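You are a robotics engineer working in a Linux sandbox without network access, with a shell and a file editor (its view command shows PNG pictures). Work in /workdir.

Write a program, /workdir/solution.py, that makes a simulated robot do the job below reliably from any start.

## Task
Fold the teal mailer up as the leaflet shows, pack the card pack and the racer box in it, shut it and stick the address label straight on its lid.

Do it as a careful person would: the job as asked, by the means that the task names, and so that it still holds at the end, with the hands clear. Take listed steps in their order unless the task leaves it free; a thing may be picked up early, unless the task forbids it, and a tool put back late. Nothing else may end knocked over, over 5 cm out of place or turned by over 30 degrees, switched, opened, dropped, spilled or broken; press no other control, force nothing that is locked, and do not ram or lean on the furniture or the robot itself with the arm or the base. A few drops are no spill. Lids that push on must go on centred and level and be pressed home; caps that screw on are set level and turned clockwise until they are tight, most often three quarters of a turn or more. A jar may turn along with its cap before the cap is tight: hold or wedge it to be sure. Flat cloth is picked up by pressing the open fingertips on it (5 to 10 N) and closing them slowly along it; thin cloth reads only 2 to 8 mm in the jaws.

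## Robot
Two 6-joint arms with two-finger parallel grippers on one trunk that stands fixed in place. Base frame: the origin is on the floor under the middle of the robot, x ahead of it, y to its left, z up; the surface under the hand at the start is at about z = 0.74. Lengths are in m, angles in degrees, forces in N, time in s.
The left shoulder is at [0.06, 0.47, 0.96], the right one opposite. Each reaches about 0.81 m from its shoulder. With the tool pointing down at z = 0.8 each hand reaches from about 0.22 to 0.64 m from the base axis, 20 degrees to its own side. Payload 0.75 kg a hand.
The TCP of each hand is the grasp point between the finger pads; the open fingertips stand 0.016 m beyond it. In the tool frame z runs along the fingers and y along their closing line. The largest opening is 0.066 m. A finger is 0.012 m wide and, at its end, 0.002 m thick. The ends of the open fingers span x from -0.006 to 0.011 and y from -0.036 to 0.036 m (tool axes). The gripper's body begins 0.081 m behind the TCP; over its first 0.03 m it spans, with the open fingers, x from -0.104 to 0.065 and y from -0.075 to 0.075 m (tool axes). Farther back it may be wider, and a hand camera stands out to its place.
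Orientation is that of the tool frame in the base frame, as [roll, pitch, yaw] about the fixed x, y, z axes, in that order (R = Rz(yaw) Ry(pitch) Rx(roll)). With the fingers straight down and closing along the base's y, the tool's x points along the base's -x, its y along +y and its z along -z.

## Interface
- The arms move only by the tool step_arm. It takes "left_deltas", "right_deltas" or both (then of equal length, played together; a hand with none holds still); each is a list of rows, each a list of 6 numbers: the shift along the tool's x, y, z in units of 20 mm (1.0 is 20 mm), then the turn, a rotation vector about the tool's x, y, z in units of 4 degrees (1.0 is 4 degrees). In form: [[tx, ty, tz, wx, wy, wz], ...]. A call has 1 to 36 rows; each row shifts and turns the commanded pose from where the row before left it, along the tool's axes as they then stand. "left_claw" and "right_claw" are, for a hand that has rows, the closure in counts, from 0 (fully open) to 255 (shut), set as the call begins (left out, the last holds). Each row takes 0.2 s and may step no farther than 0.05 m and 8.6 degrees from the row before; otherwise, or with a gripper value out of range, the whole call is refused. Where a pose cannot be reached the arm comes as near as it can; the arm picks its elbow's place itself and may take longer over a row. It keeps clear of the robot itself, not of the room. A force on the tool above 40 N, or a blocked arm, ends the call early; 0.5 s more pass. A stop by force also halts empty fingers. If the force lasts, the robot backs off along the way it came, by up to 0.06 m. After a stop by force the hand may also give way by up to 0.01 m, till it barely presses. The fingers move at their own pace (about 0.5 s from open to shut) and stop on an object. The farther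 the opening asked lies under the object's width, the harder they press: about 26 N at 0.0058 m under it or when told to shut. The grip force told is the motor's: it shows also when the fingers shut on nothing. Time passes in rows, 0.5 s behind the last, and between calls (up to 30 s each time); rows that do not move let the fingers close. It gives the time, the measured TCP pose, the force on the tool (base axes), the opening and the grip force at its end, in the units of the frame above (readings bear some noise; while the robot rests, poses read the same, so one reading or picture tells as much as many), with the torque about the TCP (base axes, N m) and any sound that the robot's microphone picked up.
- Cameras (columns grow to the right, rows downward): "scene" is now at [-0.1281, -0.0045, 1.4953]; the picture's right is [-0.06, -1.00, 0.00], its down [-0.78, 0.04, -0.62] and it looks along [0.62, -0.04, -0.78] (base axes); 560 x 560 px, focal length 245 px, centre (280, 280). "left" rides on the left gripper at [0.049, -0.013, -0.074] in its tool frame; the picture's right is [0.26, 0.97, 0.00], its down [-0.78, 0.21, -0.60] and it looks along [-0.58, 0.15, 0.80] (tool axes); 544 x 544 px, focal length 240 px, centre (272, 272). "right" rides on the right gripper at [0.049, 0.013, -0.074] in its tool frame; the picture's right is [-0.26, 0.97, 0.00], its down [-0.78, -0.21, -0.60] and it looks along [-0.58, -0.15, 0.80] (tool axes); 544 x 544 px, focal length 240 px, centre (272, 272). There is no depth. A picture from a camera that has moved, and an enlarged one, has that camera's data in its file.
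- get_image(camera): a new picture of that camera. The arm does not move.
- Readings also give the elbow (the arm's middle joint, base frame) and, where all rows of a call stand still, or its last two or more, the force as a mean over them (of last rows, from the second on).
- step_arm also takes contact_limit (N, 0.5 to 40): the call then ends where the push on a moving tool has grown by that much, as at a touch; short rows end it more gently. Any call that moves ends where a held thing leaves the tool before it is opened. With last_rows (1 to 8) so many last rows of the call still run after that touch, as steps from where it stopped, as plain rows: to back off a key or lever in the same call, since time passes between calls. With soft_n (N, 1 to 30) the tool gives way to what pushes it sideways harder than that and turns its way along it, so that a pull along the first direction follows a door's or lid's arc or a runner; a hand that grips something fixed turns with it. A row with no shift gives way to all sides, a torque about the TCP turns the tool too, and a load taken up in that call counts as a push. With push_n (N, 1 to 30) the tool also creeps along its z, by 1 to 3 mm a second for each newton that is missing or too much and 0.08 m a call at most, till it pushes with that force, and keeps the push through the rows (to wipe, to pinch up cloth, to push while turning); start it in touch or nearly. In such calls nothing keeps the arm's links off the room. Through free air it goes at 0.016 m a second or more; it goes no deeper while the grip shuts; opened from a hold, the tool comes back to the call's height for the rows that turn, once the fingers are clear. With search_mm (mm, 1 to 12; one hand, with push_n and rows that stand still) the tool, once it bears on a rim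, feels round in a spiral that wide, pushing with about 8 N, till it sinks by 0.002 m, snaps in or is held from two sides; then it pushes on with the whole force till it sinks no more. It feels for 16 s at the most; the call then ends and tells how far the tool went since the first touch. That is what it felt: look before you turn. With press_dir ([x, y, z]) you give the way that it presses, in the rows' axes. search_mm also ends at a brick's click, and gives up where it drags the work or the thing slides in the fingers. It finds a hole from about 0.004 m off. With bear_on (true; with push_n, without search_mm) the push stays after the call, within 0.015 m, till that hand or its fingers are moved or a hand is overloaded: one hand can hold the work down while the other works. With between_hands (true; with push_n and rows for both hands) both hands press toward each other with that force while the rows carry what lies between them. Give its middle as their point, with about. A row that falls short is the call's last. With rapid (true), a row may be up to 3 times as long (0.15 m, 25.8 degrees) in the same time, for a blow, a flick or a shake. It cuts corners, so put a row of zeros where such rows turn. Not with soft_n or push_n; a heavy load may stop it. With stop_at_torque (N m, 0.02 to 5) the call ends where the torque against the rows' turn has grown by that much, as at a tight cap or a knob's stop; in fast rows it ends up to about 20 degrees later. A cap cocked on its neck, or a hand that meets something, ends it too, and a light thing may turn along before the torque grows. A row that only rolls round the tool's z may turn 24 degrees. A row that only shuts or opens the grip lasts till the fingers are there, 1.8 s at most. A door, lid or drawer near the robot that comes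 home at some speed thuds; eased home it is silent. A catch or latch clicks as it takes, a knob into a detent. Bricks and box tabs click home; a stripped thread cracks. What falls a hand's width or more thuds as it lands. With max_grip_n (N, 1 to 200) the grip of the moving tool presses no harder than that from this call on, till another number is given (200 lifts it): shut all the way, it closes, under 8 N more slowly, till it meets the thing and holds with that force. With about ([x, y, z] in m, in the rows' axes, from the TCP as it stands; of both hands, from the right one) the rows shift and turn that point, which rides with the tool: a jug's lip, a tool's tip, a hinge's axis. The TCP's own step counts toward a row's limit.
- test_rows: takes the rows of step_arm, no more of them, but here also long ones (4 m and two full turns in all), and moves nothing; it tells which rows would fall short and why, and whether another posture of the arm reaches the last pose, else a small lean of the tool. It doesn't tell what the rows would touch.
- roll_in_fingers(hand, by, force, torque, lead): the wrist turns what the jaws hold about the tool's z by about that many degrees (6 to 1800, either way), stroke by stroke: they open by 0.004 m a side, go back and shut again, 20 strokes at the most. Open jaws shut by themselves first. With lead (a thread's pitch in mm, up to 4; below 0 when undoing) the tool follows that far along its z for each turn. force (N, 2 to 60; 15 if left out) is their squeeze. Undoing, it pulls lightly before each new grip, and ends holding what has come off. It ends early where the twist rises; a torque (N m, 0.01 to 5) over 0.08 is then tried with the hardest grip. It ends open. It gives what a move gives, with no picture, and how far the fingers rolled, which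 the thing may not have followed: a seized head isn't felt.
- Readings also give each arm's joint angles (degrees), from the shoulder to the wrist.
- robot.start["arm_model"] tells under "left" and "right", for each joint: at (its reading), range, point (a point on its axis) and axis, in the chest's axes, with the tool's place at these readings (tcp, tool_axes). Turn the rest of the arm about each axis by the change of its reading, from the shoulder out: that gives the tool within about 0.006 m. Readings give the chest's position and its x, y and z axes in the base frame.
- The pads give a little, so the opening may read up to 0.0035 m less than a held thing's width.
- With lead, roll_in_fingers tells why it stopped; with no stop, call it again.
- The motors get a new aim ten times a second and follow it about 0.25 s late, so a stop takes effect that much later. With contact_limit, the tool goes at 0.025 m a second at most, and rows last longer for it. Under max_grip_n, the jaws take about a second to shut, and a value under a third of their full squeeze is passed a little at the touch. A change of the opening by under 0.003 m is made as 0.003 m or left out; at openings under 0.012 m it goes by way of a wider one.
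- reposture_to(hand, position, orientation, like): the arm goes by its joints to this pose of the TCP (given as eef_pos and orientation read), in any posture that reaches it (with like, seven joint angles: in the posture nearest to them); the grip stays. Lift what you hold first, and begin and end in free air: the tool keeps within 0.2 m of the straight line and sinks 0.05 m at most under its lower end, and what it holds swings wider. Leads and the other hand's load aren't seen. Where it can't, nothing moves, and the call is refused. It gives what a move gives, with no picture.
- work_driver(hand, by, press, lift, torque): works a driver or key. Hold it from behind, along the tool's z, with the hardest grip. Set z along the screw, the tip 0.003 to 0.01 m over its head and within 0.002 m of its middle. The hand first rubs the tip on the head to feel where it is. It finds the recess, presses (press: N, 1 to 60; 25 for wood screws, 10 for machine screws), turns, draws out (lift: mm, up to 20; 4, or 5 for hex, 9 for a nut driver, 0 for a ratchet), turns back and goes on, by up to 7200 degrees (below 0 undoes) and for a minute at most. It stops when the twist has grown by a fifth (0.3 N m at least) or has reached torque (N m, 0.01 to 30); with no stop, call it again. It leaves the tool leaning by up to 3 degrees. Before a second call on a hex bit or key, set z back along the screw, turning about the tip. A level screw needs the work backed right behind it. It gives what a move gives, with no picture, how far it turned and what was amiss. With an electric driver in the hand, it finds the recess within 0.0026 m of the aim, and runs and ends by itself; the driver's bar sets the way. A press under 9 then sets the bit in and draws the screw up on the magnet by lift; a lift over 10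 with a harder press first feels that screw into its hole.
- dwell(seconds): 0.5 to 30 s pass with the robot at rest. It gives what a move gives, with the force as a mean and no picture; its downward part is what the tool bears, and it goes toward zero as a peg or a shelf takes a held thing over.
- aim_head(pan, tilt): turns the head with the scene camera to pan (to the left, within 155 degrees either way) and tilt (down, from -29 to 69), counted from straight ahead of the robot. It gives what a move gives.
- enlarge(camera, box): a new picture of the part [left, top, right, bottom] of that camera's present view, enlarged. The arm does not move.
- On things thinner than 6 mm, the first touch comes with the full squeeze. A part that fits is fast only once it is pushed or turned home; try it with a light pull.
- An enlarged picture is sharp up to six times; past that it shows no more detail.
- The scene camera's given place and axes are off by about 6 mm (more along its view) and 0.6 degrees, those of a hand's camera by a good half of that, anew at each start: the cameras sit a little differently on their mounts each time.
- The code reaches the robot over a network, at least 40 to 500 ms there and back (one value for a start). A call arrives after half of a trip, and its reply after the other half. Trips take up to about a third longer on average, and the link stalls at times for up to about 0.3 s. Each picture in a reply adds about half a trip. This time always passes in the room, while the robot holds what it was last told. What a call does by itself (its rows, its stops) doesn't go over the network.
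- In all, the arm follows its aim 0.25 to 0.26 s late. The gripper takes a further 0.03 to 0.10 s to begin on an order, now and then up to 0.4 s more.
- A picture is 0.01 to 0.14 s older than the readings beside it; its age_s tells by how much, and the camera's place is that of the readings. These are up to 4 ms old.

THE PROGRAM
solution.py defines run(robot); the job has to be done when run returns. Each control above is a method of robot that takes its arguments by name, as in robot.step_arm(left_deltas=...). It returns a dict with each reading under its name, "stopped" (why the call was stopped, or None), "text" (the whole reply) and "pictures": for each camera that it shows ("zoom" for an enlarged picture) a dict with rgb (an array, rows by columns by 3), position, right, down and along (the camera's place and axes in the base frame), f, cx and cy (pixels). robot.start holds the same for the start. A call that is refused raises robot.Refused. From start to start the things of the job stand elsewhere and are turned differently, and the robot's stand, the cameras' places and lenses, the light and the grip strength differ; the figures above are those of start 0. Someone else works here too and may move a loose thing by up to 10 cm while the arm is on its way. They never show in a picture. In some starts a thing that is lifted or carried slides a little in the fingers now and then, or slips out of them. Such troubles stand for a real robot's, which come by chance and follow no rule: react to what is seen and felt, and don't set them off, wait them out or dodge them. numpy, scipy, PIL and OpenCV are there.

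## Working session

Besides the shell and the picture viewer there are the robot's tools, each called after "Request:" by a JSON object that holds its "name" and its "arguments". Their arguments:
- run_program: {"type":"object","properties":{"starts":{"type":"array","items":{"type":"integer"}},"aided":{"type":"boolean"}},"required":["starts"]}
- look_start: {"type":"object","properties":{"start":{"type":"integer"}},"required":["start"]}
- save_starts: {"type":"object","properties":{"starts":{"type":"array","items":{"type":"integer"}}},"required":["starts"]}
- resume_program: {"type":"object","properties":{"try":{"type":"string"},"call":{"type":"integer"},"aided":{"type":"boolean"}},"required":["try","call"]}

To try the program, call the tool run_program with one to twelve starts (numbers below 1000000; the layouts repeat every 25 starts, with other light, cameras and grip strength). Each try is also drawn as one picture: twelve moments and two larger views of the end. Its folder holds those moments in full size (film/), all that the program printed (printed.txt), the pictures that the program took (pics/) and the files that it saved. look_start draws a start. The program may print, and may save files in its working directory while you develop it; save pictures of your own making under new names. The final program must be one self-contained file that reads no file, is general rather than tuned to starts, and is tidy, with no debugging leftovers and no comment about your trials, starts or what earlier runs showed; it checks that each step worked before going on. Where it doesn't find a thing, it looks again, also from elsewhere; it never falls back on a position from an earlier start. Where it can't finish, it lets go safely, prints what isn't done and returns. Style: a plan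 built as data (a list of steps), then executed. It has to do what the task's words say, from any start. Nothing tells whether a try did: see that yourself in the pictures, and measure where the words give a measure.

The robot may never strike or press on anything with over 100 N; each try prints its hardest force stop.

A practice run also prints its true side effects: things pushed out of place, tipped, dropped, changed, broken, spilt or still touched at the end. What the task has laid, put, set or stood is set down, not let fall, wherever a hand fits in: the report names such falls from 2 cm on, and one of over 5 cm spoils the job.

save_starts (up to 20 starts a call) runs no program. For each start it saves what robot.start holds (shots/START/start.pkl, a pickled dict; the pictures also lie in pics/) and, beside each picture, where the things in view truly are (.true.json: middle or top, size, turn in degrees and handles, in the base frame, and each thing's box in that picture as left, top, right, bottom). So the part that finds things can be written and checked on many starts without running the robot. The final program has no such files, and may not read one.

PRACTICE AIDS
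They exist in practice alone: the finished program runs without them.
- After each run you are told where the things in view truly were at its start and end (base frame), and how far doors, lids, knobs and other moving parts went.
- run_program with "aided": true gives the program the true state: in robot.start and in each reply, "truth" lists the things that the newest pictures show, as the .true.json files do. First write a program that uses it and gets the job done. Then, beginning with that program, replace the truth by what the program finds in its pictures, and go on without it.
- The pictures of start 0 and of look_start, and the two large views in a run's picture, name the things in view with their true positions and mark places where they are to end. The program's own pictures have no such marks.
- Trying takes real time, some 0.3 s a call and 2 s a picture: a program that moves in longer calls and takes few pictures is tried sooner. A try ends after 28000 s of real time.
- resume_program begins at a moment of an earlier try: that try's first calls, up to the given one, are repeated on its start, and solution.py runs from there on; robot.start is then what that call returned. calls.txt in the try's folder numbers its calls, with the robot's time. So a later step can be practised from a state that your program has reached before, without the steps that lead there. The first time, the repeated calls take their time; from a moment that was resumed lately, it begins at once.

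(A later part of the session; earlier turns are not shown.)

```bash
cd /workdir; cat src/s2_model.py src/s3_cal.py
```

```text
# ---------------------------------------------------------------- the mailer and how it is seen

CARD = 3.0


class Panel:
    """A convex piece of card, hinged to its parent along the side from its last corner to its first."""

    def __init__(self, parent, corners, creases=()):
        self.parent = parent
        self.corners = np.array(corners, float)
        sides = np.roll(self.corners, -1, 0) - self.corners
        normals = np.column_stack([sides[:, 1], -sides[:, 0]]) / norm(sides, axis=1)[:, None]
        self.normals = normals * np.sign(normals[0] @ (self.corners[0] - self.corners.mean(0)))
        self.bounds = (self.normals * self.corners).sum(1)
        self.hinge = np.r_[self.corners[0], CARD / 2]
        self.axis = np.cross(EZ, np.r_[self.normals[-1], 0])
        marks = [(*(self.corners[i] + side * share), *self.normals[i], i not in creases and i != len(sides) - 1)
                 for i, side in enumerate(sides) if norm(side) > 8
                 for share in np.linspace(0, 1, int(norm(side) / 5) + 3)[1:-1]]
        self.marks = np.array(marks)            # points on the outline: place, outward normal, whether it is cut


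def mailer_panels():
    def whole(half):
        return half + [(x, -y) for x, y in reversed(half)]

    panels = {
        'floor': Panel(None, whole([(-56.5, 93.2), (56.5, 93.2)]), (0, 1, 2)),
        'front wall': Panel('floor', whole([(-56.5, 90), (-121.4, 90)]), (0, 2)),
        'back wall': Panel('floor', whole([(56.5, 90), (121.4, 90)]), (0, 1, 2)),
        'lid': Panel('back wall', whole([(121.4, 82), (231.4, 82)]), (0, 1, 2)),
        'tuck flap': Panel('lid', whole([(231.4, 77.4), (273, 77.4), (281.3, 74.3), (287.1, 68.6), (291.3, 57)])),
    }
    ear = [(60, 90), (60.4, 138.3), (63, 142.5), (103.8, 142.5), (117.8, 116.3), (119.6, 90)]
    wing = [(125.8, 82), (127.1, 93), (132.2, 104), (140.1, 114), (153.1, 125.8), (171, 138.2), (206.1, 138.2),
            (225.5, 82)]
    for hand, side in SIDE.items():
        for name, parent, corners, creases in (
                ('front ear', 'front wall', [(-x, y) for x, y in ear], ()),
                ('back ear', 'back wall', ear, ()),
                ('outer wall', 'floor', [(-57.9, 93.2), (-57.9, 158.2), (57.9, 158.2), (57.9, 93.2)], (1,)),
                ('wall top', f'{hand} outer wall', [(-54, 158.2), (-54, 165), (54, 165), (54, 158.2)], (1,)),
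                ('inner wall', f'{hand} wall top', [(-54, 165), (-50.9, 228.7), (50.9, 228.7), (54, 165)], ()),
                ('wing', 'lid', wing, ())):
            panels[f'{hand} {name}'] = Panel(parent, [(x, y * side) for x, y in corners], creases)
    return panels


PANELS = mailer_panels()


class Mailer:
    """Where the mailer lies and how far each of its creases is folded."""

    def __init__(self, x, y, yaw, angles=None):
        self.place = vec(x, y, yaw)
        self.angles = dict.fromkeys(PANELS, 0.0) | (angles or {})

    @property
    def frame(self):
        return on_table(*self.place)

    def changed(self, move=(0, 0, 0), angles=None):
        return Mailer(*(self.place + move), self.angles | (angles or {}))

    def frames(self):
        frames = {None: self.frame}
        for name, panel in PANELS.items():
            frames[name] = frames[panel.parent] @ about(panel.hinge, panel.axis, self.angles[name])
        return np.array([frames[name] for name in PANELS])

    def spot(self, panel, point):
        """Where a point, given as it lies on the flat blank, has gone with its panel."""
        return carry(self.frames()[list(PANELS).index(panel)], point)

    def footprint(self):
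        """Corners of each panel in the world."""
        return [carry(frame, np.c_[panel.corners, np.zeros(len(panel.corners))])
                for frame, panel in zip(self.frames(), PANELS.values())]

    def depth(self, eye, rays):
        """How many ray lengths from the eye each ray meets card."""
        nearest = np.full(len(rays), np.inf)
        for frame, panel in zip(self.frames(), PANELS.values()):
            origin, way = carry(inv(frame), eye), rays @ frame[:3, :3]
            for level in (0.0, CARD):
                reach = (level - origin[2]) / np.where(np.abs(way[:, 2]) < 1e-9, 1e-9, way[:, 2])
                spots = origin[:2] + way[:, :2] * reach[:, None]
                inside = (spots @ panel.normals.T < panel.bounds + 0.5).all(1) & (reach > 0)
                nearest = np.where(inside, np.minimum(nearest, reach), nearest)
        return nearest


class Outline:
    """The points of a mailer's outline that a picture should show as an edge of its teal faces."""

    def __init__(self, mailer, picture, only=None):
        self.picture = picture
        eye, frames, rows = picture.camera[:3, 3], mailer.frames(), []
        for i, (name, panel) in enumerate(PANELS.items()):
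            local = carry(inv(frames[i]), eye)
            if (only is None or name in only) and abs(local[2]) > 0.12 * norm(local - panel.hinge):
                level = CARD * (local[2] > 0)
                rows += [(i, x, y, level, nx, ny, 0, cut) for x, y, nx, ny, cut in panel.marks]
        rows = np.array(rows).reshape(-1, 8)
        self.panel, self.local = rows[:, 0].astype(int), rows[:, 1:4]
        points = self.points(frames)
        outward = np.einsum('nij,nj->ni', frames[self.panel, :3, :3], rows[:, 4:7])
        along = np.einsum('nij,nj->ni', frames[self.panel, :3, :3], np.cross(EZ, rows[:, 4:7]))
        pixels = picture.pixels(points)
        tangent = picture.pixels(points + along) - pixels
        normal = np.column_stack([tangent[:, 1], -tangent[:, 0]]) / (norm(tangent, axis=1)[:, None] + 1e-9)
        normal *= np.sign((normal * (picture.pixels(points + outward) - pixels)).sum(1))[:, None]
        distance = carry(inv(picture.camera), points)[:, 2]
        unhidden = mailer.depth(eye, points - eye) > 1 - 4 / np.maximum(distance, 5)
        beyond = mailer.depth(eye, picture.rays(pixels + normal * (2 + 2.5 * picture.focal / np.maximum(distance, 20))[:, None]))
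        edge_on_view = (rows[:, 7] > 0) & (((eye - points) * outward).sum(1) > 0.35 * norm(eye - points, axis=1))
        keep = (distance > 25) & unhidden & (np.isinf(beyond) | edge_on_view)
        keep &= ((pixels > 6) & (pixels < vec(*picture.teal.shape[::-1]) - 6)).all(1)
        self.panel, self.local, self.normal, self.expected = self.panel[keep], self.local[keep], normal[keep], pixels[keep]

    def points(self, frames):
        return np.einsum('nij,nj->ni', frames[self.panel, :3, :3], self.local) + frames[self.panel, :3, 3]

    def search(self, reach):
        """Look across the outline, this many pixels either way, for the place where the teal ends."""
        steps = np.arange(-reach - 3, reach + 3.1, 0.5)
        line = self.expected[:, None] + self.normal[:, None] * steps[:, None]
        teal, tint, light = (Picture.sample(layer, line) for layer in
                             (self.picture.teal, self.picture.tint, self.picture.light))
        with np.errstate(invalid='ignore'):
            drop = teal[:, 4:-8] - teal[:, 8:-4]
            real = (tint[:, 1:-11] > 0.2) & (drop > 0.3 * teal[:, 1:-11]) & (light[:, 11:-1] > 0.45 * light[:, 1:-11])
        score = np.where(real, drop, 0) * (1 - 0.4 * np.abs(steps[6:-6]) / reach)
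        best, each = score.argmax(1), np.arange(len(score))
        window = np.stack([teal[each, best + k] for k in range(2, 11)], 1)
        share = np.clip((window - window[:, -1:]) / (window[:, :1] - window[:, -1:] + 1e-6), 0, 1)
        offset = steps[best + 2] + (share.sum(1) - 0.5) * 0.5
        self.found = (score[each, best] > 7) & np.isfinite(offset)
        self.seen = self.expected + self.normal * np.nan_to_num(offset)[:, None]
        return self

    def misfit(self, frames, camera=None):
        pixels = self.picture.pixels(self.points(frames), camera)
        return ((pixels - self.seen) * self.normal).sum(1)[self.found]


def robust_fit(residuals, count, scale, prior=None, rounds=3):
    """A few reweighted Gauss-Newton rounds from zero. Returns the values and their information matrix."""
    x = np.zeros(count)
    pull = np.diag(1 / np.asarray(prior if prior is not None else [1e3] * count, float) ** 2)
    base = residuals(x)
    jacobian = np.column_stack([(residuals(step * 0.01) - base) / 0.01 for step in np.eye(count)])
    for _ in range(rounds):
        now = residuals(x)
        weighted = jacobian.T / (scale ** 2 + now ** 2)
        information = weighted @ jacobian
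        x = x - np.linalg.solve(information + pull, weighted @ now + pull @ x)
    return x, information


def find_flat(picture):
    """Search the whole table top in a picture for the flat blank."""
    cell, size = 4.0, 161
    x, y = np.meshgrid(np.arange(-150, 900, cell), np.arange(-700, 700, cell), indexing='ij')
    tint = Picture.sample(picture.tint, picture.pixels(np.stack([x, y, np.full_like(x, TABLE + CARD)], -1)))
    light = Picture.sample(picture.light, picture.pixels(np.stack([x, y, np.full_like(x, TABLE + CARD)], -1)))
    evidence = (np.nan_to_num(tint) > 0.25) * 1.0 - ((np.nan_to_num(tint) < 0.12) & (np.nan_to_num(light) > 90))
    best = (-np.inf, None)
    for yaw in range(-180, 180, 3):
        shape = np.zeros((size, size), np.uint8)
        for corners in Mailer(0, 0, yaw).footprint():
            cv2.fillConvexPoly(shape, np.round(corners[:, 1::-1] / cell + size // 2).astype(np.int32), 1)
        score = cv2.matchTemplate(evidence.astype(np.float32), shape.astype(np.float32), cv2.TM_CCORR) / shape.sum()
        i, j = np.unravel_index(score.argmax(), score.shape)
        if score[i, j] > best[0]:
            best = (score[i, j], Mailer(x[i + size // 2, 0], y[0, j + size // 2], yaw))
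    if best[0] < 0.4:
        raise Setback('the flat mailer is not in view')
    return best[1]


def fit_camera(mailer, picture, reaches=(30, 20, 12, 6, 4, 3)):
    """Move the picture's camera to where the known mailer says it was. Returns the information on that pose."""
    frames = mailer.frames()
    for reach in reaches:
        outline = Outline(mailer, picture).search(reach)
        if outline.found.sum() < 40:
            return None
        x, information = robust_fit(lambda x: outline.misfit(frames, picture.camera @ nudge(x)), 6,
                                    max(0.4, reach / 5), [20, 20, 20, 5, 5, 5])
        picture.camera = picture.camera @ nudge(x)
    close = np.abs(outline.misfit(frames)) < 0.8
    return information if close.sum() > 60 and close.mean() > 0.75 else None


# ---------------------------------------------------------------- calibration on the flat blank

FINGER_CORNERS = np.array([(x, y, 16.0) for y in (33.2, -33.2) for x in (8.9, -1.5)])
SURVEY = [(0, 10, 180), (-15, 30, 130), (10, 35, 90), (20, 15, 40), (-25, 10, 20), (-30, 30, 100), (0, 40, 170),
          (15, 20, 220), (-20, 5, 260), (-30, 15, 190), (0, 5, 110)]


def finger_corners(pictures, mount):
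    """Pixels of the corners of the open fingertips, which stay dark while the background changes."""
    brightest = np.max([picture.rgb.max(2) for picture in pictures], 0)
    found = []
    for ends in FINGER_CORNERS.reshape(2, 2, 3):
        a, b, root = pictures[0].pixels([*ends, ends.mean(0) * (1, 1.1, -0.25)], mount)
        left, top = ((a + b) / 2 - 60).astype(int)
        window = cv2.resize(brightest[top:top + 120, left:left + 120], None, fx=4, fy=4, interpolation=cv2.INTER_CUBIC)
        dark = (window < np.percentile(window, (8, 70)).mean()).astype(np.uint8)
        contour = max(cv2.findContours(dark, cv2.RETR_EXTERNAL, cv2.CHAIN_APPROX_NONE)[0], key=cv2.contourArea)
        rim = (contour[:, 0] + 0.5) / 4 + (left, top)
        along = unit(b - a)
        ahead = vec(along[1], -along[0]) * np.sign(vec(along[1], -along[0]) @ (a - root))
        first, second = rim[np.argmax(rim @ (ahead - 0.6 * along))], rim[np.argmax(rim @ (ahead + 0.3 * along))]
        across, back = ((rim - (first + second) / 2) @ np.column_stack([along, -ahead])).T
        lines = []
        for chosen in ((np.abs(across) < 0.3 * norm(b - a)) & (back < 4),
                       (np.abs(norm(rim - first, axis=1) - 17) < 11) & (back > 3) & (across < 0),
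                       (np.abs(norm(rim - second, axis=1) - 17) < 11) & (back > 3) & (across > 0)):
            if chosen.sum() < 10:
                return None
            middle = rim[chosen].mean(0)
            normal = np.linalg.svd(rim[chosen] - middle, full_matrices=False)[2][1]
            lines.append(np.r_[normal, -normal @ middle])
        found += [crossing[:2] / crossing[2] for crossing in np.cross(lines[0], lines[1:])]
    return np.array(found)


def survey_poses(arm, blank):
    """Fingertip poses from which the hand's camera sees the blank at many attitudes."""
    side, middle = SIDE[arm.name], carry(blank.frame, (40, 0, 0))
    for lean_x, lean_y, camera in SURVEY:
        axes = attitude(lean_x, side * lean_y, side * camera)
        gaze = axes @ arm.mount[:3, 2]
        place = middle - 90 * gaze * (1, 1, 0) + (0, 0, 100)
        for back in range(0, 200, 20):
            tip = pose(axes, (np.clip(place[0] - back, 290, 450), place[1] + side * back, place[2]))
            if arm.reaches(shift(20, -side * 20) @ tip) and arm.reaches(tip):
                yield tip
                break


def fit_arm(arm, views, nominal, corners):
    """Find the arm's base, joint offsets and camera mount from pictures whose true camera poses are known."""
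    spread = np.r_[[15, 15, 5, 0.5, 0.5, 2], [2.5] * 6, [4, 4, 4, 0.4, 0.4, 0.4]]
    pivot = shift(320, 0, TABLE)

    def apply(x):
        arm.base, arm.offsets, arm.mount = pivot @ nudge(x[:6]) @ inv(pivot), np.radians(x[6:12]), nominal @ nudge(x[12:])

    def residuals(x):
        apply(x)
        parts = []
        for picture, information in views:
            error = inv(picture.camera) @ arm.true_tool(picture.q) @ arm.mount
            doubt = inv(information + np.eye(6) * 1e-3) + np.diag(vec(0.35, 0.35, 0.35, 0.08, 0.08, 0.08) ** 2)
            parts.append(np.linalg.cholesky(inv(doubt)).T @ np.r_[error[:3, 3], np.degrees(rotvec_of(error))])
        if corners is not None:
            parts.append((views[0][0].pixels(FINGER_CORNERS, arm.mount) - corners).ravel() / 0.6)
        return np.concatenate(parts + [x / spread])

    result = least_squares(residuals, np.zeros(18), x_scale=spread, loss='soft_l1', f_scale=2, max_nfev=15)
    return np.sqrt((residuals(result.x)[:6 * len(views)].reshape(-1, 6) ** 2).mean(1))


def calibrate_arm(rig, hand, blank):
    arm, pictures, views = rig.arm[hand], [], []
    nominal = arm.mount
    for tip in list(survey_poses(arm, blank)):
        rig.travel({hand: tip})
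        picture = rig.picture(hand)
        pictures.append(picture)
        information = fit_camera(blank, picture, (30, 20, 12, 6, 4, 3) if len(views) > 1 else (45, 35, 25, 18, 12, 6, 4, 3))
        note('view', hand, len(pictures), information is not None)  # dev
        if information is not None:
            views.append((picture, information))
            if len(views) < 4:
                fit_arm(arm, views, nominal, None)
                arm.goal = arm.tip
    if len(views) < 6:
        raise Setback(f'the {hand} camera has seen too little of the mailer')
    corners = finger_corners(pictures, nominal)
    misfits = fit_arm(arm, views, nominal, corners)
    note(hand, misfits.round(1), np.degrees(arm.offsets).round(2), (inv(nominal) @ arm.mount)[:3, 3].round(1), (pictures[0].pixels(FINGER_CORNERS, arm.mount) - corners).round(1).ravel())  # dev
    arm.goal = arm.tip
    if np.median(misfits) > 2.5:
        raise Setback('the mailer did not lie still')
```

```bash
cd /workdir; cat src/s4_job.py src/d0_dev.py src/x6.py src/xr.py src/mk.py src/dry.py src/lg.sh src/mont.py
```

```text
# ---------------------------------------------------------------- the job

def park_pose(hand):
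    side = SIDE[hand]
    return pose(attitude(0, 0, 180 * side), (330, 330 * side, TABLE + 250))


def finger(axes, place, outward, width=OPEN):
    """Pose of a hand whose finger on the outward side ends at this place."""
    return pose(axes, place) @ shift(0, -np.sign(axes[:, 1] @ outward) * width / 2, 0)


def on_panel(mailer, panel, point, bearing, rise, camera):
    """Pose of a hand with its fingertips on both sides of a point of a panel.

    Seen on the flat blank, the hand lies towards this bearing and rises from the card by this angle, with its
    camera to the left (1) or the right (-1) of the bearing.
    """
    frame = mailer.frames()[list(PANELS).index(panel)]
    return frame @ pose(turn(EZ, bearing) @ turn(EY, -rise) @ np.column_stack([camera * EY, -camera * EZ, -EX]), point)


def raised(tip, height):
    return shift(z=height) @ tip


def at_level(tip, level):
    return raised(tip, TABLE + level - tip[2, 3])


def drawn_back(tip, distance):
    return tip @ shift(z=-distance)


def grounded(tip, level, width=0.0):
    """This pose, lifted or lowered till the lowest corner of its fingertips is at this level over the table."""
    low = tip[2, 3] - 5.2 * abs(tip[2, 0]) - (width / 2 + 1) * abs(tip[2, 1])
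    return raised(tip, TABLE + level - low)


def through(keys, steps=3):
    """Rows of numbers that lead evenly through the given rows, the first one left out."""
    keys = np.array(keys, float)
    return [a + (b - a) * share for a, b in zip(keys, keys[1:]) for share in np.linspace(0, 1, steps + 1)[1:]]


class Job:
    def __init__(self, robot):
        self.rig = Rig(robot)
        self.mailer = None

    def axes(self, lean_x, lean_y, camera):
        """Tool axes given in the mailer's frame."""
        return self.mailer.frame[:3, :3] @ attitude(lean_x, lean_y, camera)

    def park(self, *hands):
        for hand in hands:
            arm = self.rig.arm[hand]
            if arm.flipped or not arm.synced:
                self.rig.move({hand: pose(arm.goal[:3, :3], park_pose(hand)[:3, 3])}, stride=35)
                self.rig.anchor(hand, park_pose(hand))
        self.rig.travel({hand: park_pose(hand) for hand in hands})

    def leave(self, *hands, back=130):
        """Lift the hands off what they touch, draw them back and park them."""
        lifted = {hand: raised(self.rig.arm[hand].goal, 8) for hand in hands}
        self.rig.move({hand: [tip, drawn_back(tip, back)] for hand, tip in lifted.items()})
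        self.park(*hands)

    def press(self, hand, tip, newtons, width=0.0):
        """Set the fingertips down from just above and press."""
        self.rig.move({hand: raised(tip, 5)}, free=True, width={hand: width})
        self.rig.settle(hand)
        self.rig.move({hand: tip}, stride=3, force={hand: -newtons * EZ})

    def hold_down(self, hand, point, axes, width=0.0):
        """Pin the card to the table at this point of the mailer's frame."""
        tip = grounded(pose(axes, carry(self.mailer.frame, (*point, 0))), CARD, width)
        self.rig.travel({hand: drawn_back(tip, 130)}, {hand: width})
        self.rig.move({hand: drawn_back(tip, 30)}, free=True)
        self.press(hand, tip, 10, width)

    def drag(self, target):
        rig, start = self.rig, self.mailer
        hand = 'left' if start.place[1] + target.place[1] > 0 else 'right'
        grip = pose(attitude(0, 0, 180 * SIDE[hand]), (30, 0, CARD))
        if start.angles['back wall'] > 30:
            grip = grounded(start.frame @ pose(attitude(-25, 0, 180), (-5, 15 * SIDE[hand], 0)), CARD, OPEN)
            grip = inv(start.frame) @ grip
        way = [Mailer(*(start.place + share * (target.place - start.place))).frame @ grip for share in np.linspace(0, 1, 9)]
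        rig.travel({hand: raised(way[0], 60)}, {hand: OPEN})
        self.press(hand, way[0], 5, OPEN)
        rig.move({hand: way[1:]}, stride=10, force={hand: -5 * EZ})
        behind = (way[-1] - rig.arm[hand].tip)[:2, 3]
        rig.move({hand: shift(*np.clip(behind, -15, 15)) @ way[-1]}, stride=5, force={hand: -5 * EZ})
        rig.move({hand: [way[-1], raised(way[-1], 60)]}, free=True)
        self.park(hand)
        self.mailer = start.changed(target.place - start.place)

    def pry(self, hand, crease, panel, point, outward, camera, tops, lean=0.0, above=60):
        """Raise a flap that lies on the table: press a finger against its edge and lift, a little more each time.

        The flap springs back to a little above the table, so the next bite gets under it. The hand ends there.
        """
        rig, flat = self.rig, self.mailer.changed(angles={crease: 0})
        way = flat.frame[:3, :3] @ outward
        axes = self.axes(*(6 * outward[:2] + (lean, 0)), camera)

        def at(angle, beyond=0.0):
            spot = flat.changed(angles={crease: angle}).spot(panel, point + beyond * outward)
            return raised(finger(axes, spot, way), -0.5 + 5.2 * abs(axes[2, 0]))

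        rig.travel({hand: raised(at(0, 5), above)}, {hand: OPEN})
        rig.move({hand: raised(at(0, 5), 6)}, free=True)
        rig.settle(hand)
        rig.move({hand: at(0, 5)}, stride=4)
        for top in tops:
            rig.move({hand: at(0)}, stride=4, force={hand: -5 * way}, rest=2)
            rig.move({hand: [at(top * share) for share in (0.33, 0.67, 1)]}, stride=6, force={hand: -5 * way})
            self.say(hand, panel, way)  # dev
            rig.move({hand: [at(0.8 * top, 7), at(0.4 * top, 7), raised(at(0, 5), 3), at(0, 5)]}, stride=10)
            self.say(hand, panel, way)  # dev

    def sweep(self, hand, panel, creases, keys, outward, width=OPEN, **options):
        """Lead a fingertip along with a folding panel.

        Each key holds the angles of the creases, the fingertip's place on the flat blank and the hand's attitude.
        """
        way = []
        for key in through(keys[:1] + keys)[2:]:
            spot = self.mailer.changed(angles=dict(zip(creases, key))).spot(panel, key[-6:-3])
            way.append(finger(self.axes(*key[-3:]), spot, self.mailer.frame[:3, :3] @ outward, width))
        self.rig.move({hand: way}, **{'stride': 12} | options)
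        self.say(hand, panel, self.mailer.frame[:3, :3] @ outward)  # dev


# ---------------------------------------------------------------- folding

def raise_handle(job):
    """Stand the right back ear up, to serve as a handle for the back wall."""
    ear = 'right back ear'
    job.hold_down('left', (-15, -35), job.axes(0, 30, 90))
    job.pry('right', ear, ear, vec(92, -142.5, 0), -EY, -180, (22, 40))
    job.sweep('right', ear, [ear], [(angle, 92, -reach, under, 0, -lean, -180) for angle, reach, under, lean in (
        (0, 138, 1, 6), (20, 136, -12, 6), (40, 136, -8, 10), (70, 134, -1, 20), (112, 134, -1, 18))], -EY, rest=2)
    job.sweep('right', ear, [ear], [(90, 92, -138, -1, 0, -22, -180), (60, 92, -160, -8, 0, -25, -180)], -EY, stride=18)
    job.leave('right', 'left', back=100)


def crease_back_wall(job, angle):
    """Pinch the right back ear and fold the wall well over by it. The ear is bent so that the hand clears the table."""
    rig, wall, ear = job.rig, 'back wall', 'right back ear'

    def grip(angle, back=0.0):
        bend = np.interp(angle, (0, 20, 45, 75, 110, 130, 145, 165), (45, 45, 28, 0, -3, -12, -22, -38))
        mailer = job.mailer.changed(angles={wall: angle, ear: bend})
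        return drawn_back(on_panel(mailer, ear, (102, -109, CARD / 2), -72, 0, -1), back)

    now = job.mailer.angles[wall]
    rig.anchor('right', grip(now, 120), True)
    rig.move({'right': grip(now, 50)}, width={'right': 40}, free=True)
    rig.move({'right': grip(now)}, stride=15, free=True)
    rig.grip('right', 0)
    job.say('right', ear, EZ)  # dev
    rig.move({'right': [grip(between) for between in np.linspace(now, angle, 20)[1:]]}, stride=10)
    job.say('right', ear, EZ)  # dev
    rig.call('dwell', seconds=15)
    job.say('right', ear, EZ)  # dev
    rig.move({'right': [grip(between) for between in np.linspace(angle, 86, 8)[1:]]}, stride=15)
    rig.grip('right', 40)
    job.say('right', ear, EZ)  # dev
    rig.move({'right': grip(86, 120)})
    job.park('right')


def crease_front_wall(job, angle):
    rig, wall = job.rig, 'front wall'
    job.hold_down('left', (-5, 185), job.axes(0, 15, -90), OPEN)
    job.pry('right', wall, wall, vec(-121.4, 25, 0), -EX, -90, (22, 40))
    rig.grip('right', 30)
    keys = [(0, 118, 1, 6, 0), (20, 114, -12, 6, 0), (40, 114, -8, 10, 5), (70, 112, -1, 20, 10), (110, 110, -1, 30, 12), (angle, 108, -1, 30, 12)]
    job.sweep('right', wall, [wall], [(a, -reach, 25, under, -lean, -side, -90) for a, reach, under, lean, side in keys], -EX, 30)
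    rig.call('dwell', seconds=15)
    job.say('right', wall, -EX)  # dev
    job.sweep('right', wall, [wall], [(a, -110, 25, -1, -30, -12, -90) for a in (angle, 120, 70)], -EX, 30)
    job.leave('right', 'left')


WORKPLACE = vec(378, 0, 0)


# ---- dev layer
import pickle, os, time
np.set_printoptions(precision=2, suppress=True, linewidth=220)
LOG = open('log.txt', 'w') if not os.environ.get('OFFLINE') else None
def note(*a): print(*a, file=LOG, flush=True)
class Spy:
    def __init__(s, robot, n=0):
        s._r = robot; s.start = robot.start; s.Refused = robot.Refused; s.n = n; s.truth = {}; s.now = {}; s.eat(robot.start); s.last = robot.start
    def eat(s, r):
        if r.get('truth'):
            s.now = {x['name'].replace('teal mailer ', '').replace('lid wing', 'wing'): x for x in r['truth']}; s.truth.update(s.now)
    def __getattr__(s, k):
        f = getattr(s._r, k)
        def g(**a):
            s.n += 1; r = f(**a); s.eat(r); s.last = r if 'clock' in r and 'left_eef_pos' in r else s.last
            if r.get('stopped'): note('STOP', s.n, r['stopped'][:150])
            for kk, v in r.items():
                if not ('times; it has' in kk or kk.startswith(('left_', 'right_', 'chest', 'head', 'left joints', 'right joints', 'stopped')) or kk in ('text', 'clock', 'truth', 'pictures', 'arm_model', 'stops so far', 'taken')): note('NOTE', s.n, kk, ':', v)
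            return r
        return g
    def angles(s):
        return ' '.join(f"{''.join(w[0] for w in k.split())}={x['now']:.0f}" for k, x in s.now.items() if 'now' in x and abs(x['now']) > 0.5)
    def mailer(s):
        m = s.truth['teal mailer']
        return Mailer(m['centre'][0] * 1000, m['centre'][1] * 1000, m['yaw'] + 90, {k: x['now'] for k, x in s.truth.items() if k in PANELS and 'now' in x})
def snap(rig, name, X=None, size=420, cam='scene'):
    if cam == 'scene':
        if not hasattr(rig, 'scene0'): rig.scene0 = rig.picture('scene')
        p = rig.scene0; c = p.pixels(X); h = size / 2 * p.focal / carry(inv(p.camera), X)[2]; c = np.clip(c, h, 560 - h)
        d = rig.call('enlarge', camera='scene', box=[int(v) for v in (c[0] - h, c[1] - h, c[0] + h, c[1] + h)])['pictures']['zoom']
    else: d = rig.call('get_image', camera=cam)['pictures'][cam]
    cv2.imwrite(name + '.png', d['rgb'][:, :, ::-1])
def save(job, name):
    r = job.rig.robot; job.rig.robot = None; s0 = job.rig.__dict__.pop('scene0', None)
    def plain(o):
        if isinstance(o, (Arm, Rig, Mailer, Job)): return ('@', type(o).__name__, plain(o.__dict__))
        if isinstance(o, dict): return {k: plain(v) for k, v in o.items()}
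        return o
    pickle.dump((plain(job), r.n, r.truth), open(f'ck_{name}.pkl', 'wb')); job.rig.robot = r
    if s0: job.rig.scene0 = s0
    note('== checkpoint', name, 'call', r.n, 't', r.last.get('clock'))
def restore(blob, robot):
    def full(o):
        if isinstance(o, tuple) and len(o) == 3 and isinstance(o[0], str) and o[0] == '@':
            x = object.__new__(globals()[o[1]]); x.__dict__.update(full(o[2])); return x
        if isinstance(o, dict): return {k: full(v) for k, v in o.items()}
        return o
    j, n, truth = pickle.loads(blob); job = full(j)
    if robot is not None:
        job.rig.robot = Spy(robot, n); job.rig.robot.truth = truth | job.rig.robot.truth
    return job
def guarded(f):
    def run(robot):
        try: f(restore(CK, robot) if CK else Job(Spy(robot)))
        except Exception:
            import traceback; note("\n".join(l[:170] for l in traceback.format_exc().splitlines() if "^^" not in l and "~~" not in l)[-600:])
    return run
def rel(job,h,panel,outward):
    R=job.rig.robot; a=job.rig.arm[h]; m=R.mailer(); t=a.tip; t=t@shift(0,np.sign(t[:3,1]@outward)*a.width/2,0)
    return f"{R.angles()} at {(m.place).round()} tip {carry(inv(m.frames()[list(PANELS).index(panel)]),t[:3,3]).round(1)} F {a.force.round()} w {a.width:.1f}"
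SAID=[0]; SNAP=[True]
def _say(job,h='right',panel='floor',outward=EZ):
    n=f's{SAID[0]:02d}'; SAID[0]+=1
    if SNAP[0]: snap(job.rig,n,carry(job.mailer.frame,(0,0,60)))
    note(n,rel(job,h,panel,outward))
Job.say=_say
def _look(job,*a,**k):
    job.rig.call('get_image',camera='scene'); job.mailer=job.rig.robot.mailer()
Job.look=_look
def steps(job,expect):
    raise_handle(job); expect({'right back ear':55},'h')
    crease_back_wall(job,150); expect({'back wall':86,'right back ear':0},'b2'); job.say()
    job.drag(Mailer(*WORKPLACE)); expect({},'d2',WORKPLACE); job.say()
    crease_front_wall(job,150); expect({'front wall':86},'f'); job.say()
@guarded
def run(job):
    def expect(a,ck=None,place=None):
        job.look()
        if ck: save(job,ck)
    steps(job,expect)
#!/usr/bin/env python3
# mk.py exp.py [run ckname]  -> solution.py
import sys,glob,base64,pickle,py_compile,os
os.chdir('/workdir/src')
s=''.join(open(f).read() for f in sorted(glob.glob('s[0-9]*.py')))+open('d0_dev.py').read()
if len(sys.argv)>2:
    d=sorted(glob.glob(f'/workdir/runs/{sys.argv[2]}*'))[0]; b=open(f'{d}/ck_{sys.argv[3]}.pkl','rb').read()
    s+=f"import base64\nCK=base64.b64decode({base64.b64encode(b)!r})\nCKNAME={sys.argv[3]!r}\n"; print('resume',os.path.basename(d),'call',pickle.loads(b)[1])
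else: s+="CK=None\n"
open('/workdir/solution.py','w').write(s+open(sys.argv[1]).read()); py_compile.compile('/workdir/solution.py',doraise=True); print('built')
from lib import *
import sys
exec(open(sys.argv[1]).read())
j=dry(eval(sys.argv[2]),6); j.rig.skip=sys.argv[3].split(',') if len(sys.argv)>3 else ()
def expect(a,ck=None,place=None): j.mailer=Mailer(*(j.mailer.place if place is None else place),j.mailer.angles|a); print('--',ck)
steps(j,expect)
#!/bin/bash
d=$(ls -dt /workdir/runs/*/ | head -1); cat $d/log.txt
import sys,cv2,numpy as np,glob,os
# mont.py run cols size names...
run=sorted(glob.glob('/workdir/runs/*'),key=os.path.getmtime)[-1] if sys.argv[1]=='-' else glob.glob(f'/workdir/runs/{sys.argv[1]}_*')[0]
cols,size=int(sys.argv[2]),int(sys.argv[3])
fs=[f for n in sys.argv[4:] for f in sorted(glob.glob(f'{run}/{n}.png')+glob.glob(f'{run}/{n}.jpg'))]
ims=[]
for f in fs:
    im=cv2.imread(f); im=cv2.resize(im,(size,size),interpolation=cv2.INTER_AREA if size<im.shape[0] else cv2.INTER_CUBIC)
    cv2.putText(im,os.path.basename(f)[:-4],(3,14),0,0.5,(0,255,255),1); ims.append(im)
while len(ims)%cols: ims.append(np.zeros_like(ims[0]))
cv2.imwrite('/workdir/v/a.png',np.vstack([np.hstack(ims[i:i+cols]) for i in range(0,len(ims),cols)])); print(run,len(fs))
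```

```bash
cd /workdir; cat src/lib.py src/x1.py src/x7.py src/o6.py; ls runs | tail -30; ls shots | head -50; ls dev; cat runs/044*/log.txt | cut -c1-220
```

```text
import os,glob; os.environ['OFFLINE']='1'
for f in sorted(glob.glob('/workdir/src/s[0-9]*.py'))+['/workdir/src/d0_dev.py']: exec(compile(open(f).read(),f,'exec'))
def start(s): return pickle.load(open(f'/workdir/shots/{s}/start.pkl','rb'))
import json
def things(s,cam='scene'): return {x['name']:x for x in json.load(open(f'/workdir/shots/{s}/pics/000_{cam}.true.json'))['things']}
def true_mailer(s):
    t=things(s)['teal mailer']; return Mailer(t['centre'][0]*1000,t['centre'][1]*1000,t['yaw']+90)
from scipy.optimize import nnls
def box(x,y,z): return np.array([[a,b,c] for a in x for b in y for c in z],float)
def mailer_parts(m): return {n:carry(f,[[x,y,z] for x,y in p.corners for z in (0,3)]) for f,(n,p) in zip(m.frames(),PANELS.items())}
def hand_parts(G,w,h):
    f=np.vstack([box((-a,a),(i,o),(z,)) for z,a,i,o in ((0,5.5,0,2.5),(-57,24,4,25),(-70,28,5,26),(-97,21,7,26))])+[0,w/2,0]; s=-13 if h=='left' else 13
    P={'f+':f,'f-':f*[1,-1,1],'rail':box((-22,22),(-75,75),(-97,-122)),'cube':box((22,62),(s-13,s+13),(-88,-112)),'d405':box((-115,-40),(-22,22),(-113,-160)),
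       'motor':box((-40,15),(-20,20),(-122,-155)),'wrist':box((-28,28),(-28,28),(-155,-235))}
    return {k:carry(G,v) for k,v in P.items()}
def cdist(a,b):
    ca,cb=a.mean(0),b.mean(0); lo=norm(ca-cb)-norm(a-ca,axis=1).max()-norm(b-cb,axis=1).max()
    if lo>50: return lo
    Mx=np.zeros((5,len(a)+len(b))); Mx[:3]=np.vstack([a-ca,ca-b]).T/1000; Mx[3,:len(a)]=30; Mx[4,len(a):]=30
    return nnls(Mx,[0,0,0,30,30],maxiter=2000)[1]*1000
PLATFORM=box((-300,175),(-700,700),(780,835))
ARM={h:Arm(h,start(13)) for h in HANDS}
def short(n): return ''.join(x[0] for x in n.split()) if ' ' in n else n
def gaps(m,hands,extra={},thr=12,ik=True):
    Pm=mailer_parts(m); H={h:hand_parts(G,w,h) for h,(G,w) in hands.items()}; out={}
    for h,(G,w) in hands.items():
        if ik:
            a=ARM[h]
            try:
                q=a.joints_for(G); mg=np.degrees(np.minimum(q-a.limits[:,0],a.limits[:,1]-q))
                if mg.min()<6: out[f'{h[0]} IK{mg.argmin()}']=mg.min()
                fr=np.eye(4); pt=[]
                for ax,p,an in zip(a.axes,a.points,q-a.zero):
                    pt.append(carry(fr,p)); fr=fr@about(p,ax,np.degrees(an))
                H[h]['arm']=np.vstack([box(*[(-25,25)]*3)+pt[4],box(*[(-30,30)]*3)+pt[2]])
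            except Setback: out[h[0]+' IK']=-1
        for k,v in H[h].items():
            if k[0]!='f': out[f'{h[0]}.{k}-table']=v[:,2].min()-740
            for n,p in {**Pm,'platform':PLATFORM,**extra}.items(): out[f"{h[0]}.{k}-{short(n)}"]=cdist(v,p)
    if len(H)==2:
        for k,v in H['left'].items():
            for n,p in H['right'].items(): out[f'l.{k}-r.{n}']=cdist(v,p)
    return {k:round(v) for k,v in out.items() if v<thr or 'IK' in k}
def draw(m,hands,name='/workdir/v/b.png',extra={},size=420,span=520):
    """three orthographic views"""
    from scipy.spatial import ConvexHull
    parts=[(v,(160,150,20)) for v in mailer_parts(m).values()]+[(v,(0,120,230)) for v in extra.values()]
    for h,(G,w) in hands.items(): parts+=[(v,(60,60,200) if h=='left' else (60,60,60)) for v in hand_parts(G,w,h).values()]
    ims=[]; c=carry(m.frame,(20,0,0))
    for A_ in (np.array([[0,-1,0],[-1,0,0]]),np.array([[0,-1,0],[0,0,-1]]),np.array([[1,0,0],[0,0,-1]])):
        im=np.full((size,size,3),255,np.uint8); o=c+(0,0,span*.35*(A_[1,2]!=0))
        for v,col in parts:
            p=((v-o)@A_.T*size/span+size/2); cv2.polylines(im,[cv2.convexHull((p*16).astype(np.int32))],True,col,1,cv2.LINE_AA,4)
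        ims.append(im)
    im=np.hstack(ims)
    if name: cv2.imwrite(name,im)
    return im
def optimise(f,x0,sig,n=600,seed=0):
    """maximise f by a small evolution strategy"""
    rg=np.random.default_rng(seed); x=np.array(x0,float); sig=np.array(sig,float); best=(f(x),x.copy()); s=sig.copy()
    for g in range(n//20):
        X=x+s*rg.standard_normal((20,len(x))); v=np.array([f(a) for a in X]); i=np.argsort(-v)[:5]
        if v[i[0]]>best[0]: best=(v[i[0]],X[i[0]].copy())
        s=0.7*s+0.3*np.sqrt(((X[i]-x)**2).mean(0)); x=X[i].mean(0)
    return best
class DryRig(Rig):
    """kinematic stand-in that reports reach and clearance"""
    def __init__(s,job,thr=6):
        s.job=job; s.arm={h:Arm(h,start(13)) for h in HANDS}; s.thr=thr; s.heard=''; s.n=0; s.extra={}; s.skip=(); s.frames=[]; s.robot=None
        for h in HANDS: s.anchor(h,park_pose(h))
    def anchor(s,h,tip,flipped=False):
        a=s.arm[h]; a.q=a.joints_for(tip,flipped=flipped); a.goal=tip; a.synced=True
    def settle(s,*a,**k): pass
    def grip(s,h,w,**k): s.arm[h].width=w
    def move(s,goals,stride=25.0,width=None,force=None,free=False,rest=1,**o):
        goals={h:g if isinstance(g,list) else [g] for h,g in goals.items()}
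        ways=s.in_step({h:s.arm[h].goal for h in goals},goals,20,8); out={}
        for h,w in (width or {}).items(): s.arm[h].width=w
        for i in range(1,len(next(iter(ways.values())))):
            for h in ways:
                a=s.arm[h]; q=a.joints_for(ways[h][i],a.q); j=np.degrees(np.abs(q-a.q).max()); a.q=q; a.goal=ways[h][i]
                mg=np.degrees(np.minimum(q-a.limits[:,0],a.limits[:,1]-q))
                if mg.min()<8: out[f'{h[0]}.IK{mg.argmin()}']=min(out.get(f'{h[0]}.IK{mg.argmin()}',99),round(mg.min()))
                if j>25: out[f'{h[0]}.jump']=round(j)
            for k,v in gaps(s.job.mailer,{h:(a.goal,a.width) for h,a in s.arm.items()},s.extra,30,False).items():
                two='-r.' in k
                if (v<s.thr or two and v<25) and not any(k[2]=='f' and k.endswith('-'+x) for x in s.skip): out[k]=min(out.get(k,99),v)
        s.n+=1; s.frames.append((s.job.mailer,{h:(a.goal,a.width) for h,a in s.arm.items()}))
        if out: print(s.n,' '.join(f'{k}={v}' for k,v in out.items()))
def dry(m,thr=6):
    j=object.__new__(Job); j.mailer=m; j.rig=DryRig(j,thr); j.look=lambda *a,**k:None; j.say=lambda *a,**k:None; return j
def worst(m,hands,skip=(),extra={}):
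    g=gaps(m,hands,extra,thr=60)
    g={k:(-50 if v<0 else v*2) if 'IK' in k else v-20*('-r.' in k) for k,v in g.items() if not any(k[2]=='f' and k.endswith('-'+x) for x in skip)}
    k=min(g,key=g.get) if g else None
    return (g[k],k) if g else (60,None)
DryRig.call=lambda *a,**k:None
def judge(states,skip=(),extra={},show=False):
    """worst clearance over successive states, with joint continuity"""
    q={}; out=[]
    for m,H in states:
        g=gaps(m,H,extra,thr=60,ik=False)
        g={k:v-15*('-r.' in k) for k,v in g.items() if not any(k[2]=='f' and k.endswith('-'+x) for x in skip)}
        for h,(G,w) in H.items():
            a=ARM[h]
            try:
                q[h]=a.joints_for(G,q.get(h)); mg=np.degrees(np.minimum(q[h]-a.limits[:,0],a.limits[:,1]-q[h])); g[f'{h[0]}.IK{mg.argmin()}']=round(mg.min()); g[h[0]+'.sing']=round(abs(np.degrees(q[h][4])))
                a.joints_for(shift(12,-12*SIDE[h],0)@G,q[h])
            except Setback: g[h[0]+'.IK']=-40
        k=min(g,key=g.get); out.append((g[k],k))
    if show: print(out)
    v=np.array([v for v,k in out]); return v.min()+0.02*np.minimum(v,25).sum()
def best(f,x0s,sig,skip,n=240,cost=lambda x:0,extra={}):
    for x0 in x0s:
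        b=optimise(lambda x:judge(f(x),skip,extra)-cost(x),x0,sig,n); print(np.round(b[1]),end=' '); judge(f(b[1]),skip,extra,True)
def run(robot):
    job=Job(Spy(robot)); rig=job.rig; R=rig.robot
    for h in HANDS: rig.anchor(h,park_pose(h))
    m=R.mailer()
    for h in HANDS:
        calibrate_arm(rig,h,m)
        rig.travel({h:park_pose(h)}); note(h,(rig.arm[h].tip-park_pose(h))[:3,3])
    job.mailer=m; save(job,'cal')
    for x in (290,330,290):
        job.drag(Mailer(x,0,0)); note(R.mailer().place,rig.arm['right'].force); job.mailer=R.mailer()
    rig.travel({'right':park_pose('right')}); save(job,'drag')
    back_wall(job)
def steps(job,expect):
    rig=job.rig
    grip=pinch_back_wall(job,(46,0),95,-70,(0,0,0),True)
    rig.move({'right':[grip(*k) for k in through([(46,0),(100,0)])]},stride=10); job.mailer=job.mailer.changed(angles={'back wall':98})
    P=lambda a,off=0: pose(job.axes(-25,40,170),job.mailer.changed(angles={'lid':a}).spot('lid',(215,40,6+off)))
    rig.travel({'left':drawn_back(P(0,20),60)},{'left':0}); rig.move({'left':P(0,20)})
    for a in (-10,-25,-45):
        rig.move({'left':P(a)},stride=8); job.say('left','lid')
    rig.move({'left':P(0,20)},stride=8); job.say('left','lid')
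from lib import *
for h in HANDS:
  a=ARM[h]; s=SIDE[h]
  for lx,ly in ((-18,35),(0,20),(0,0)):
    o=[]
    for cam in range(-180,180,30):
        try: o.append(f"{cam}:{np.degrees(a.joints_for(pose(attitude(lx,s*ly,cam),(383,35*s,760))))[[3,5]].round()}")
        except Setback: o.append(f'{cam}:x')
    print(h,lx,ly,' '.join(o))
017_start13
018_start13
019_start13
020_start13
021_start13
021_start2
022_start13
023_start13
024_start13
024_start2
025_start13
026_start13
027_start13
028_start13
029_start13
030_start13
031_start13
032_start13
033_start13
034_start13
035_start13
036_start13
037_start13
038_start13
039_start13
040_start13
041_start13
042_start13
043_start13
044_start13
0
1
10
11
12
13
14
15
16
17
18
19
2
20
21
22
23
24
3
4
5
6
7
8
9
base.py
c1.py
c2.py
c3.py
c4.py
c5.py
ctl.py
e1.py
e10.py
e11.py
e12.py
e13.py
e2.py
e3.py
e4.py
e5.py
e6.py
e7.py
e8.py
e9.py
fing.py
g1.py
geo.py
k1.py
k2.py
k3.py
k4.py
lay.py
lg.sh
mk.sh
mont.py
obs.pkl
obs2.pkl
obs3.pkl
off.py
rect.py
t1.py
t2.py
t3.py
vis0.py
s00 rbe=20 at [304.   2.   3.] tip [  93.4 -140.9    1. ] F [-0. -4. -7.] w 66.1
s01 rbe=4 at [304.   2.   3.] tip [  90.3 -144.6   -3.8] F [-4. -4.  4.] w 66.1
s02 rbe=48 at [304.   2.   4.] tip [  89.4 -139.2   -2.3] F [ 0. -2. -6.] w 66.1
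s03 rbe=21 at [304.   2.   4.] tip [  88.7 -143.7  -20.6] F [0. 1. 6.] w 66.1
s04 rbe=107 at [304.   2.   4.] tip [  91.4 -132.5   -0.1] F [ -8. -11.   2.] w 66.1
s05 rbe=55 at [304.   2.   4.] tip [  88.9 -160.7   -1.4] F [10. 10. -4.] w 66.1
== checkpoint h call 82 t 170.3
s06 rbe=45 at [302.   4.   4.] tip [ 103.4 -110.1    2.3] F [-9. -6.  6.] w 1.9
s07 rbe=-23 bw=144 fw=1 at [299.   7.   6.] tip [ 102.4 -111.    -0.4] F [ 6.  2. -2.] w 2.3
s08 rbe=-25 row=1 rfe=1 bw=145 fw=1 lbe=-20 at [299.   7.   6.] tip [ 102.8 -111.4    0.2] F [ 4.  2. -1.] w 1.9
s09 rbe=4 rwt=1 bw=86 rfe=1 fw=1 at [297.   3.   9.] tip [ 100.6 -114.1   25. ] F [-5. -3.  5.] w 39.9
== checkpoint b2 call 100 t 221.3
s10 rwt=1 lbe=-9 rbe=4 at [297.   3.   9.] tip [ -22.7 -352.3  250.2] F [ 2.  1. -4.] w 39.9
== checkpoint d2 call 112 t 244.3
s11 rwt=1 rbe=4 at [382.  -1.  -3.] tip [ -35.1 -308.6  254.6] F [ 1.  1. -1.] w 39.9
s12 liw=4 fw=3 lwt=4 lbe=-9 rfe=1 bw=78 at [387.   1.  -2.] tip [-122.3   24.9   18.4] F [-3.  1. -8.] w 66.1
s13 fw=1 lfe=1 lbe=-9 rfe=1 bw=78 at [387.  -1.  -2.] tip [-130.7   28.4   -0.4] F [-4. -8.  4.] w 65.7
s14 liw=8 fw=4 lwt=7 low=1 lfe=1 lbe=-9 rfe=1 bw=78 at [392.   4.   0.] tip [-123.1   27.    33.6] F [-6.  0. -8.] w 66.1
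s15 lfe=1 lbe=-9 bw=78 at [392.  -2.   0.] tip [-133.8   33.6    0.3] F [2. 2. 4.] w 65.7
s16 bw=77 lbe=-9 lfe=1 rbe=4 at [395.  -2.   0.] tip [-24.2  28.2  31.1] F [-4. -8.  5.] w 29.6
s17 bw=77 lbe=-9 lfe=1 rbe=4 at [395.  -2.   0.] tip [-22.7  29.6  30.3] F [-3. -7.  3.] w 29.6
s18 lbe=-9 lfe=1 bw=77 at [395.  -2.   0.] tip [-87.9  30.8  51.3] F [ 4. 15. -5.] w 29.6
== checkpoint f call 143 t 314.2
s19 rbe=4 at [394.  -2.   0.] tip [ -63.5 -341.4  251.2] F [8. 6. 0.] w 29.6
```

View /workdir/start0/pics/000_scene.png

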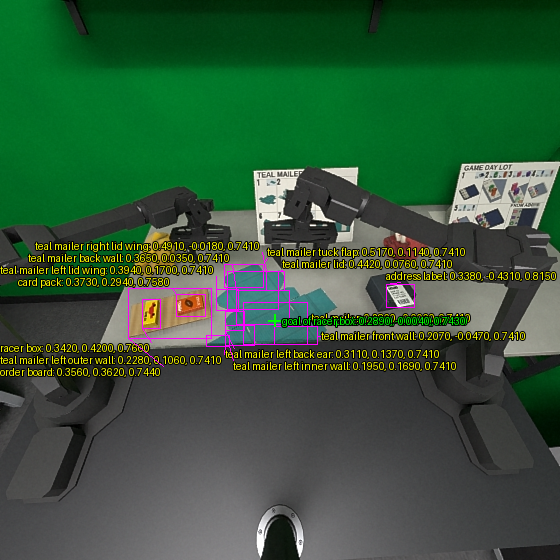

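```bash
cd /workdir; ls v; ls runs/044_start13 | head -50; python3 src/mont.py 044 5 300 's*'; ls runs/00*/ | head -60
```

```text
a.png
b.png
m0.png
m1.png
calls.txt
ck_b2.pkl
ck_d2.pkl
ck_f.pkl
ck_h.pkl
film
film.png
log.txt
pics
printed.txt
s00.png
s01.png
s02.png
s03.png
s04.png
s05.png
s06.png
s07.png
s08.png
s09.png
s10.png
s11.png
s12.png
s13.png
s14.png
s15.png
s16.png
s17.png
s18.png
s19.png
solution.py
/workdir/runs/044_start13 20
runs/003_start5/:
blank.png
calls.txt
feed.png
film
film.png
leaf.png
leafa.png
leafb.png
leafc.png
leafd.png
pics
printed.txt
solution.py

runs/004_start13/:
calls.txt
film
film.png
g0.pkl
g0.png
g1.pkl
g1.png
g2.pkl
g2.png
g3.pkl
g3.png
g4.pkl
g4.png
h0.pkl
h0.png
h1.pkl
h1.png
h2.pkl
h2.png
part0.pkl
part0.png
part1.pkl
part1.png
part2.pkl
part2.png
part3.pkl
part3.png
pics
printed.txt
solution.py
whole.pkl
whole.png

runs/005_start13/:
calls.txt
film
film.png
p0.pkl
p0.png
p205_40.pkl
p205_40.png
p219_0.pkl
p219_0.png
p219_10.pkl
```

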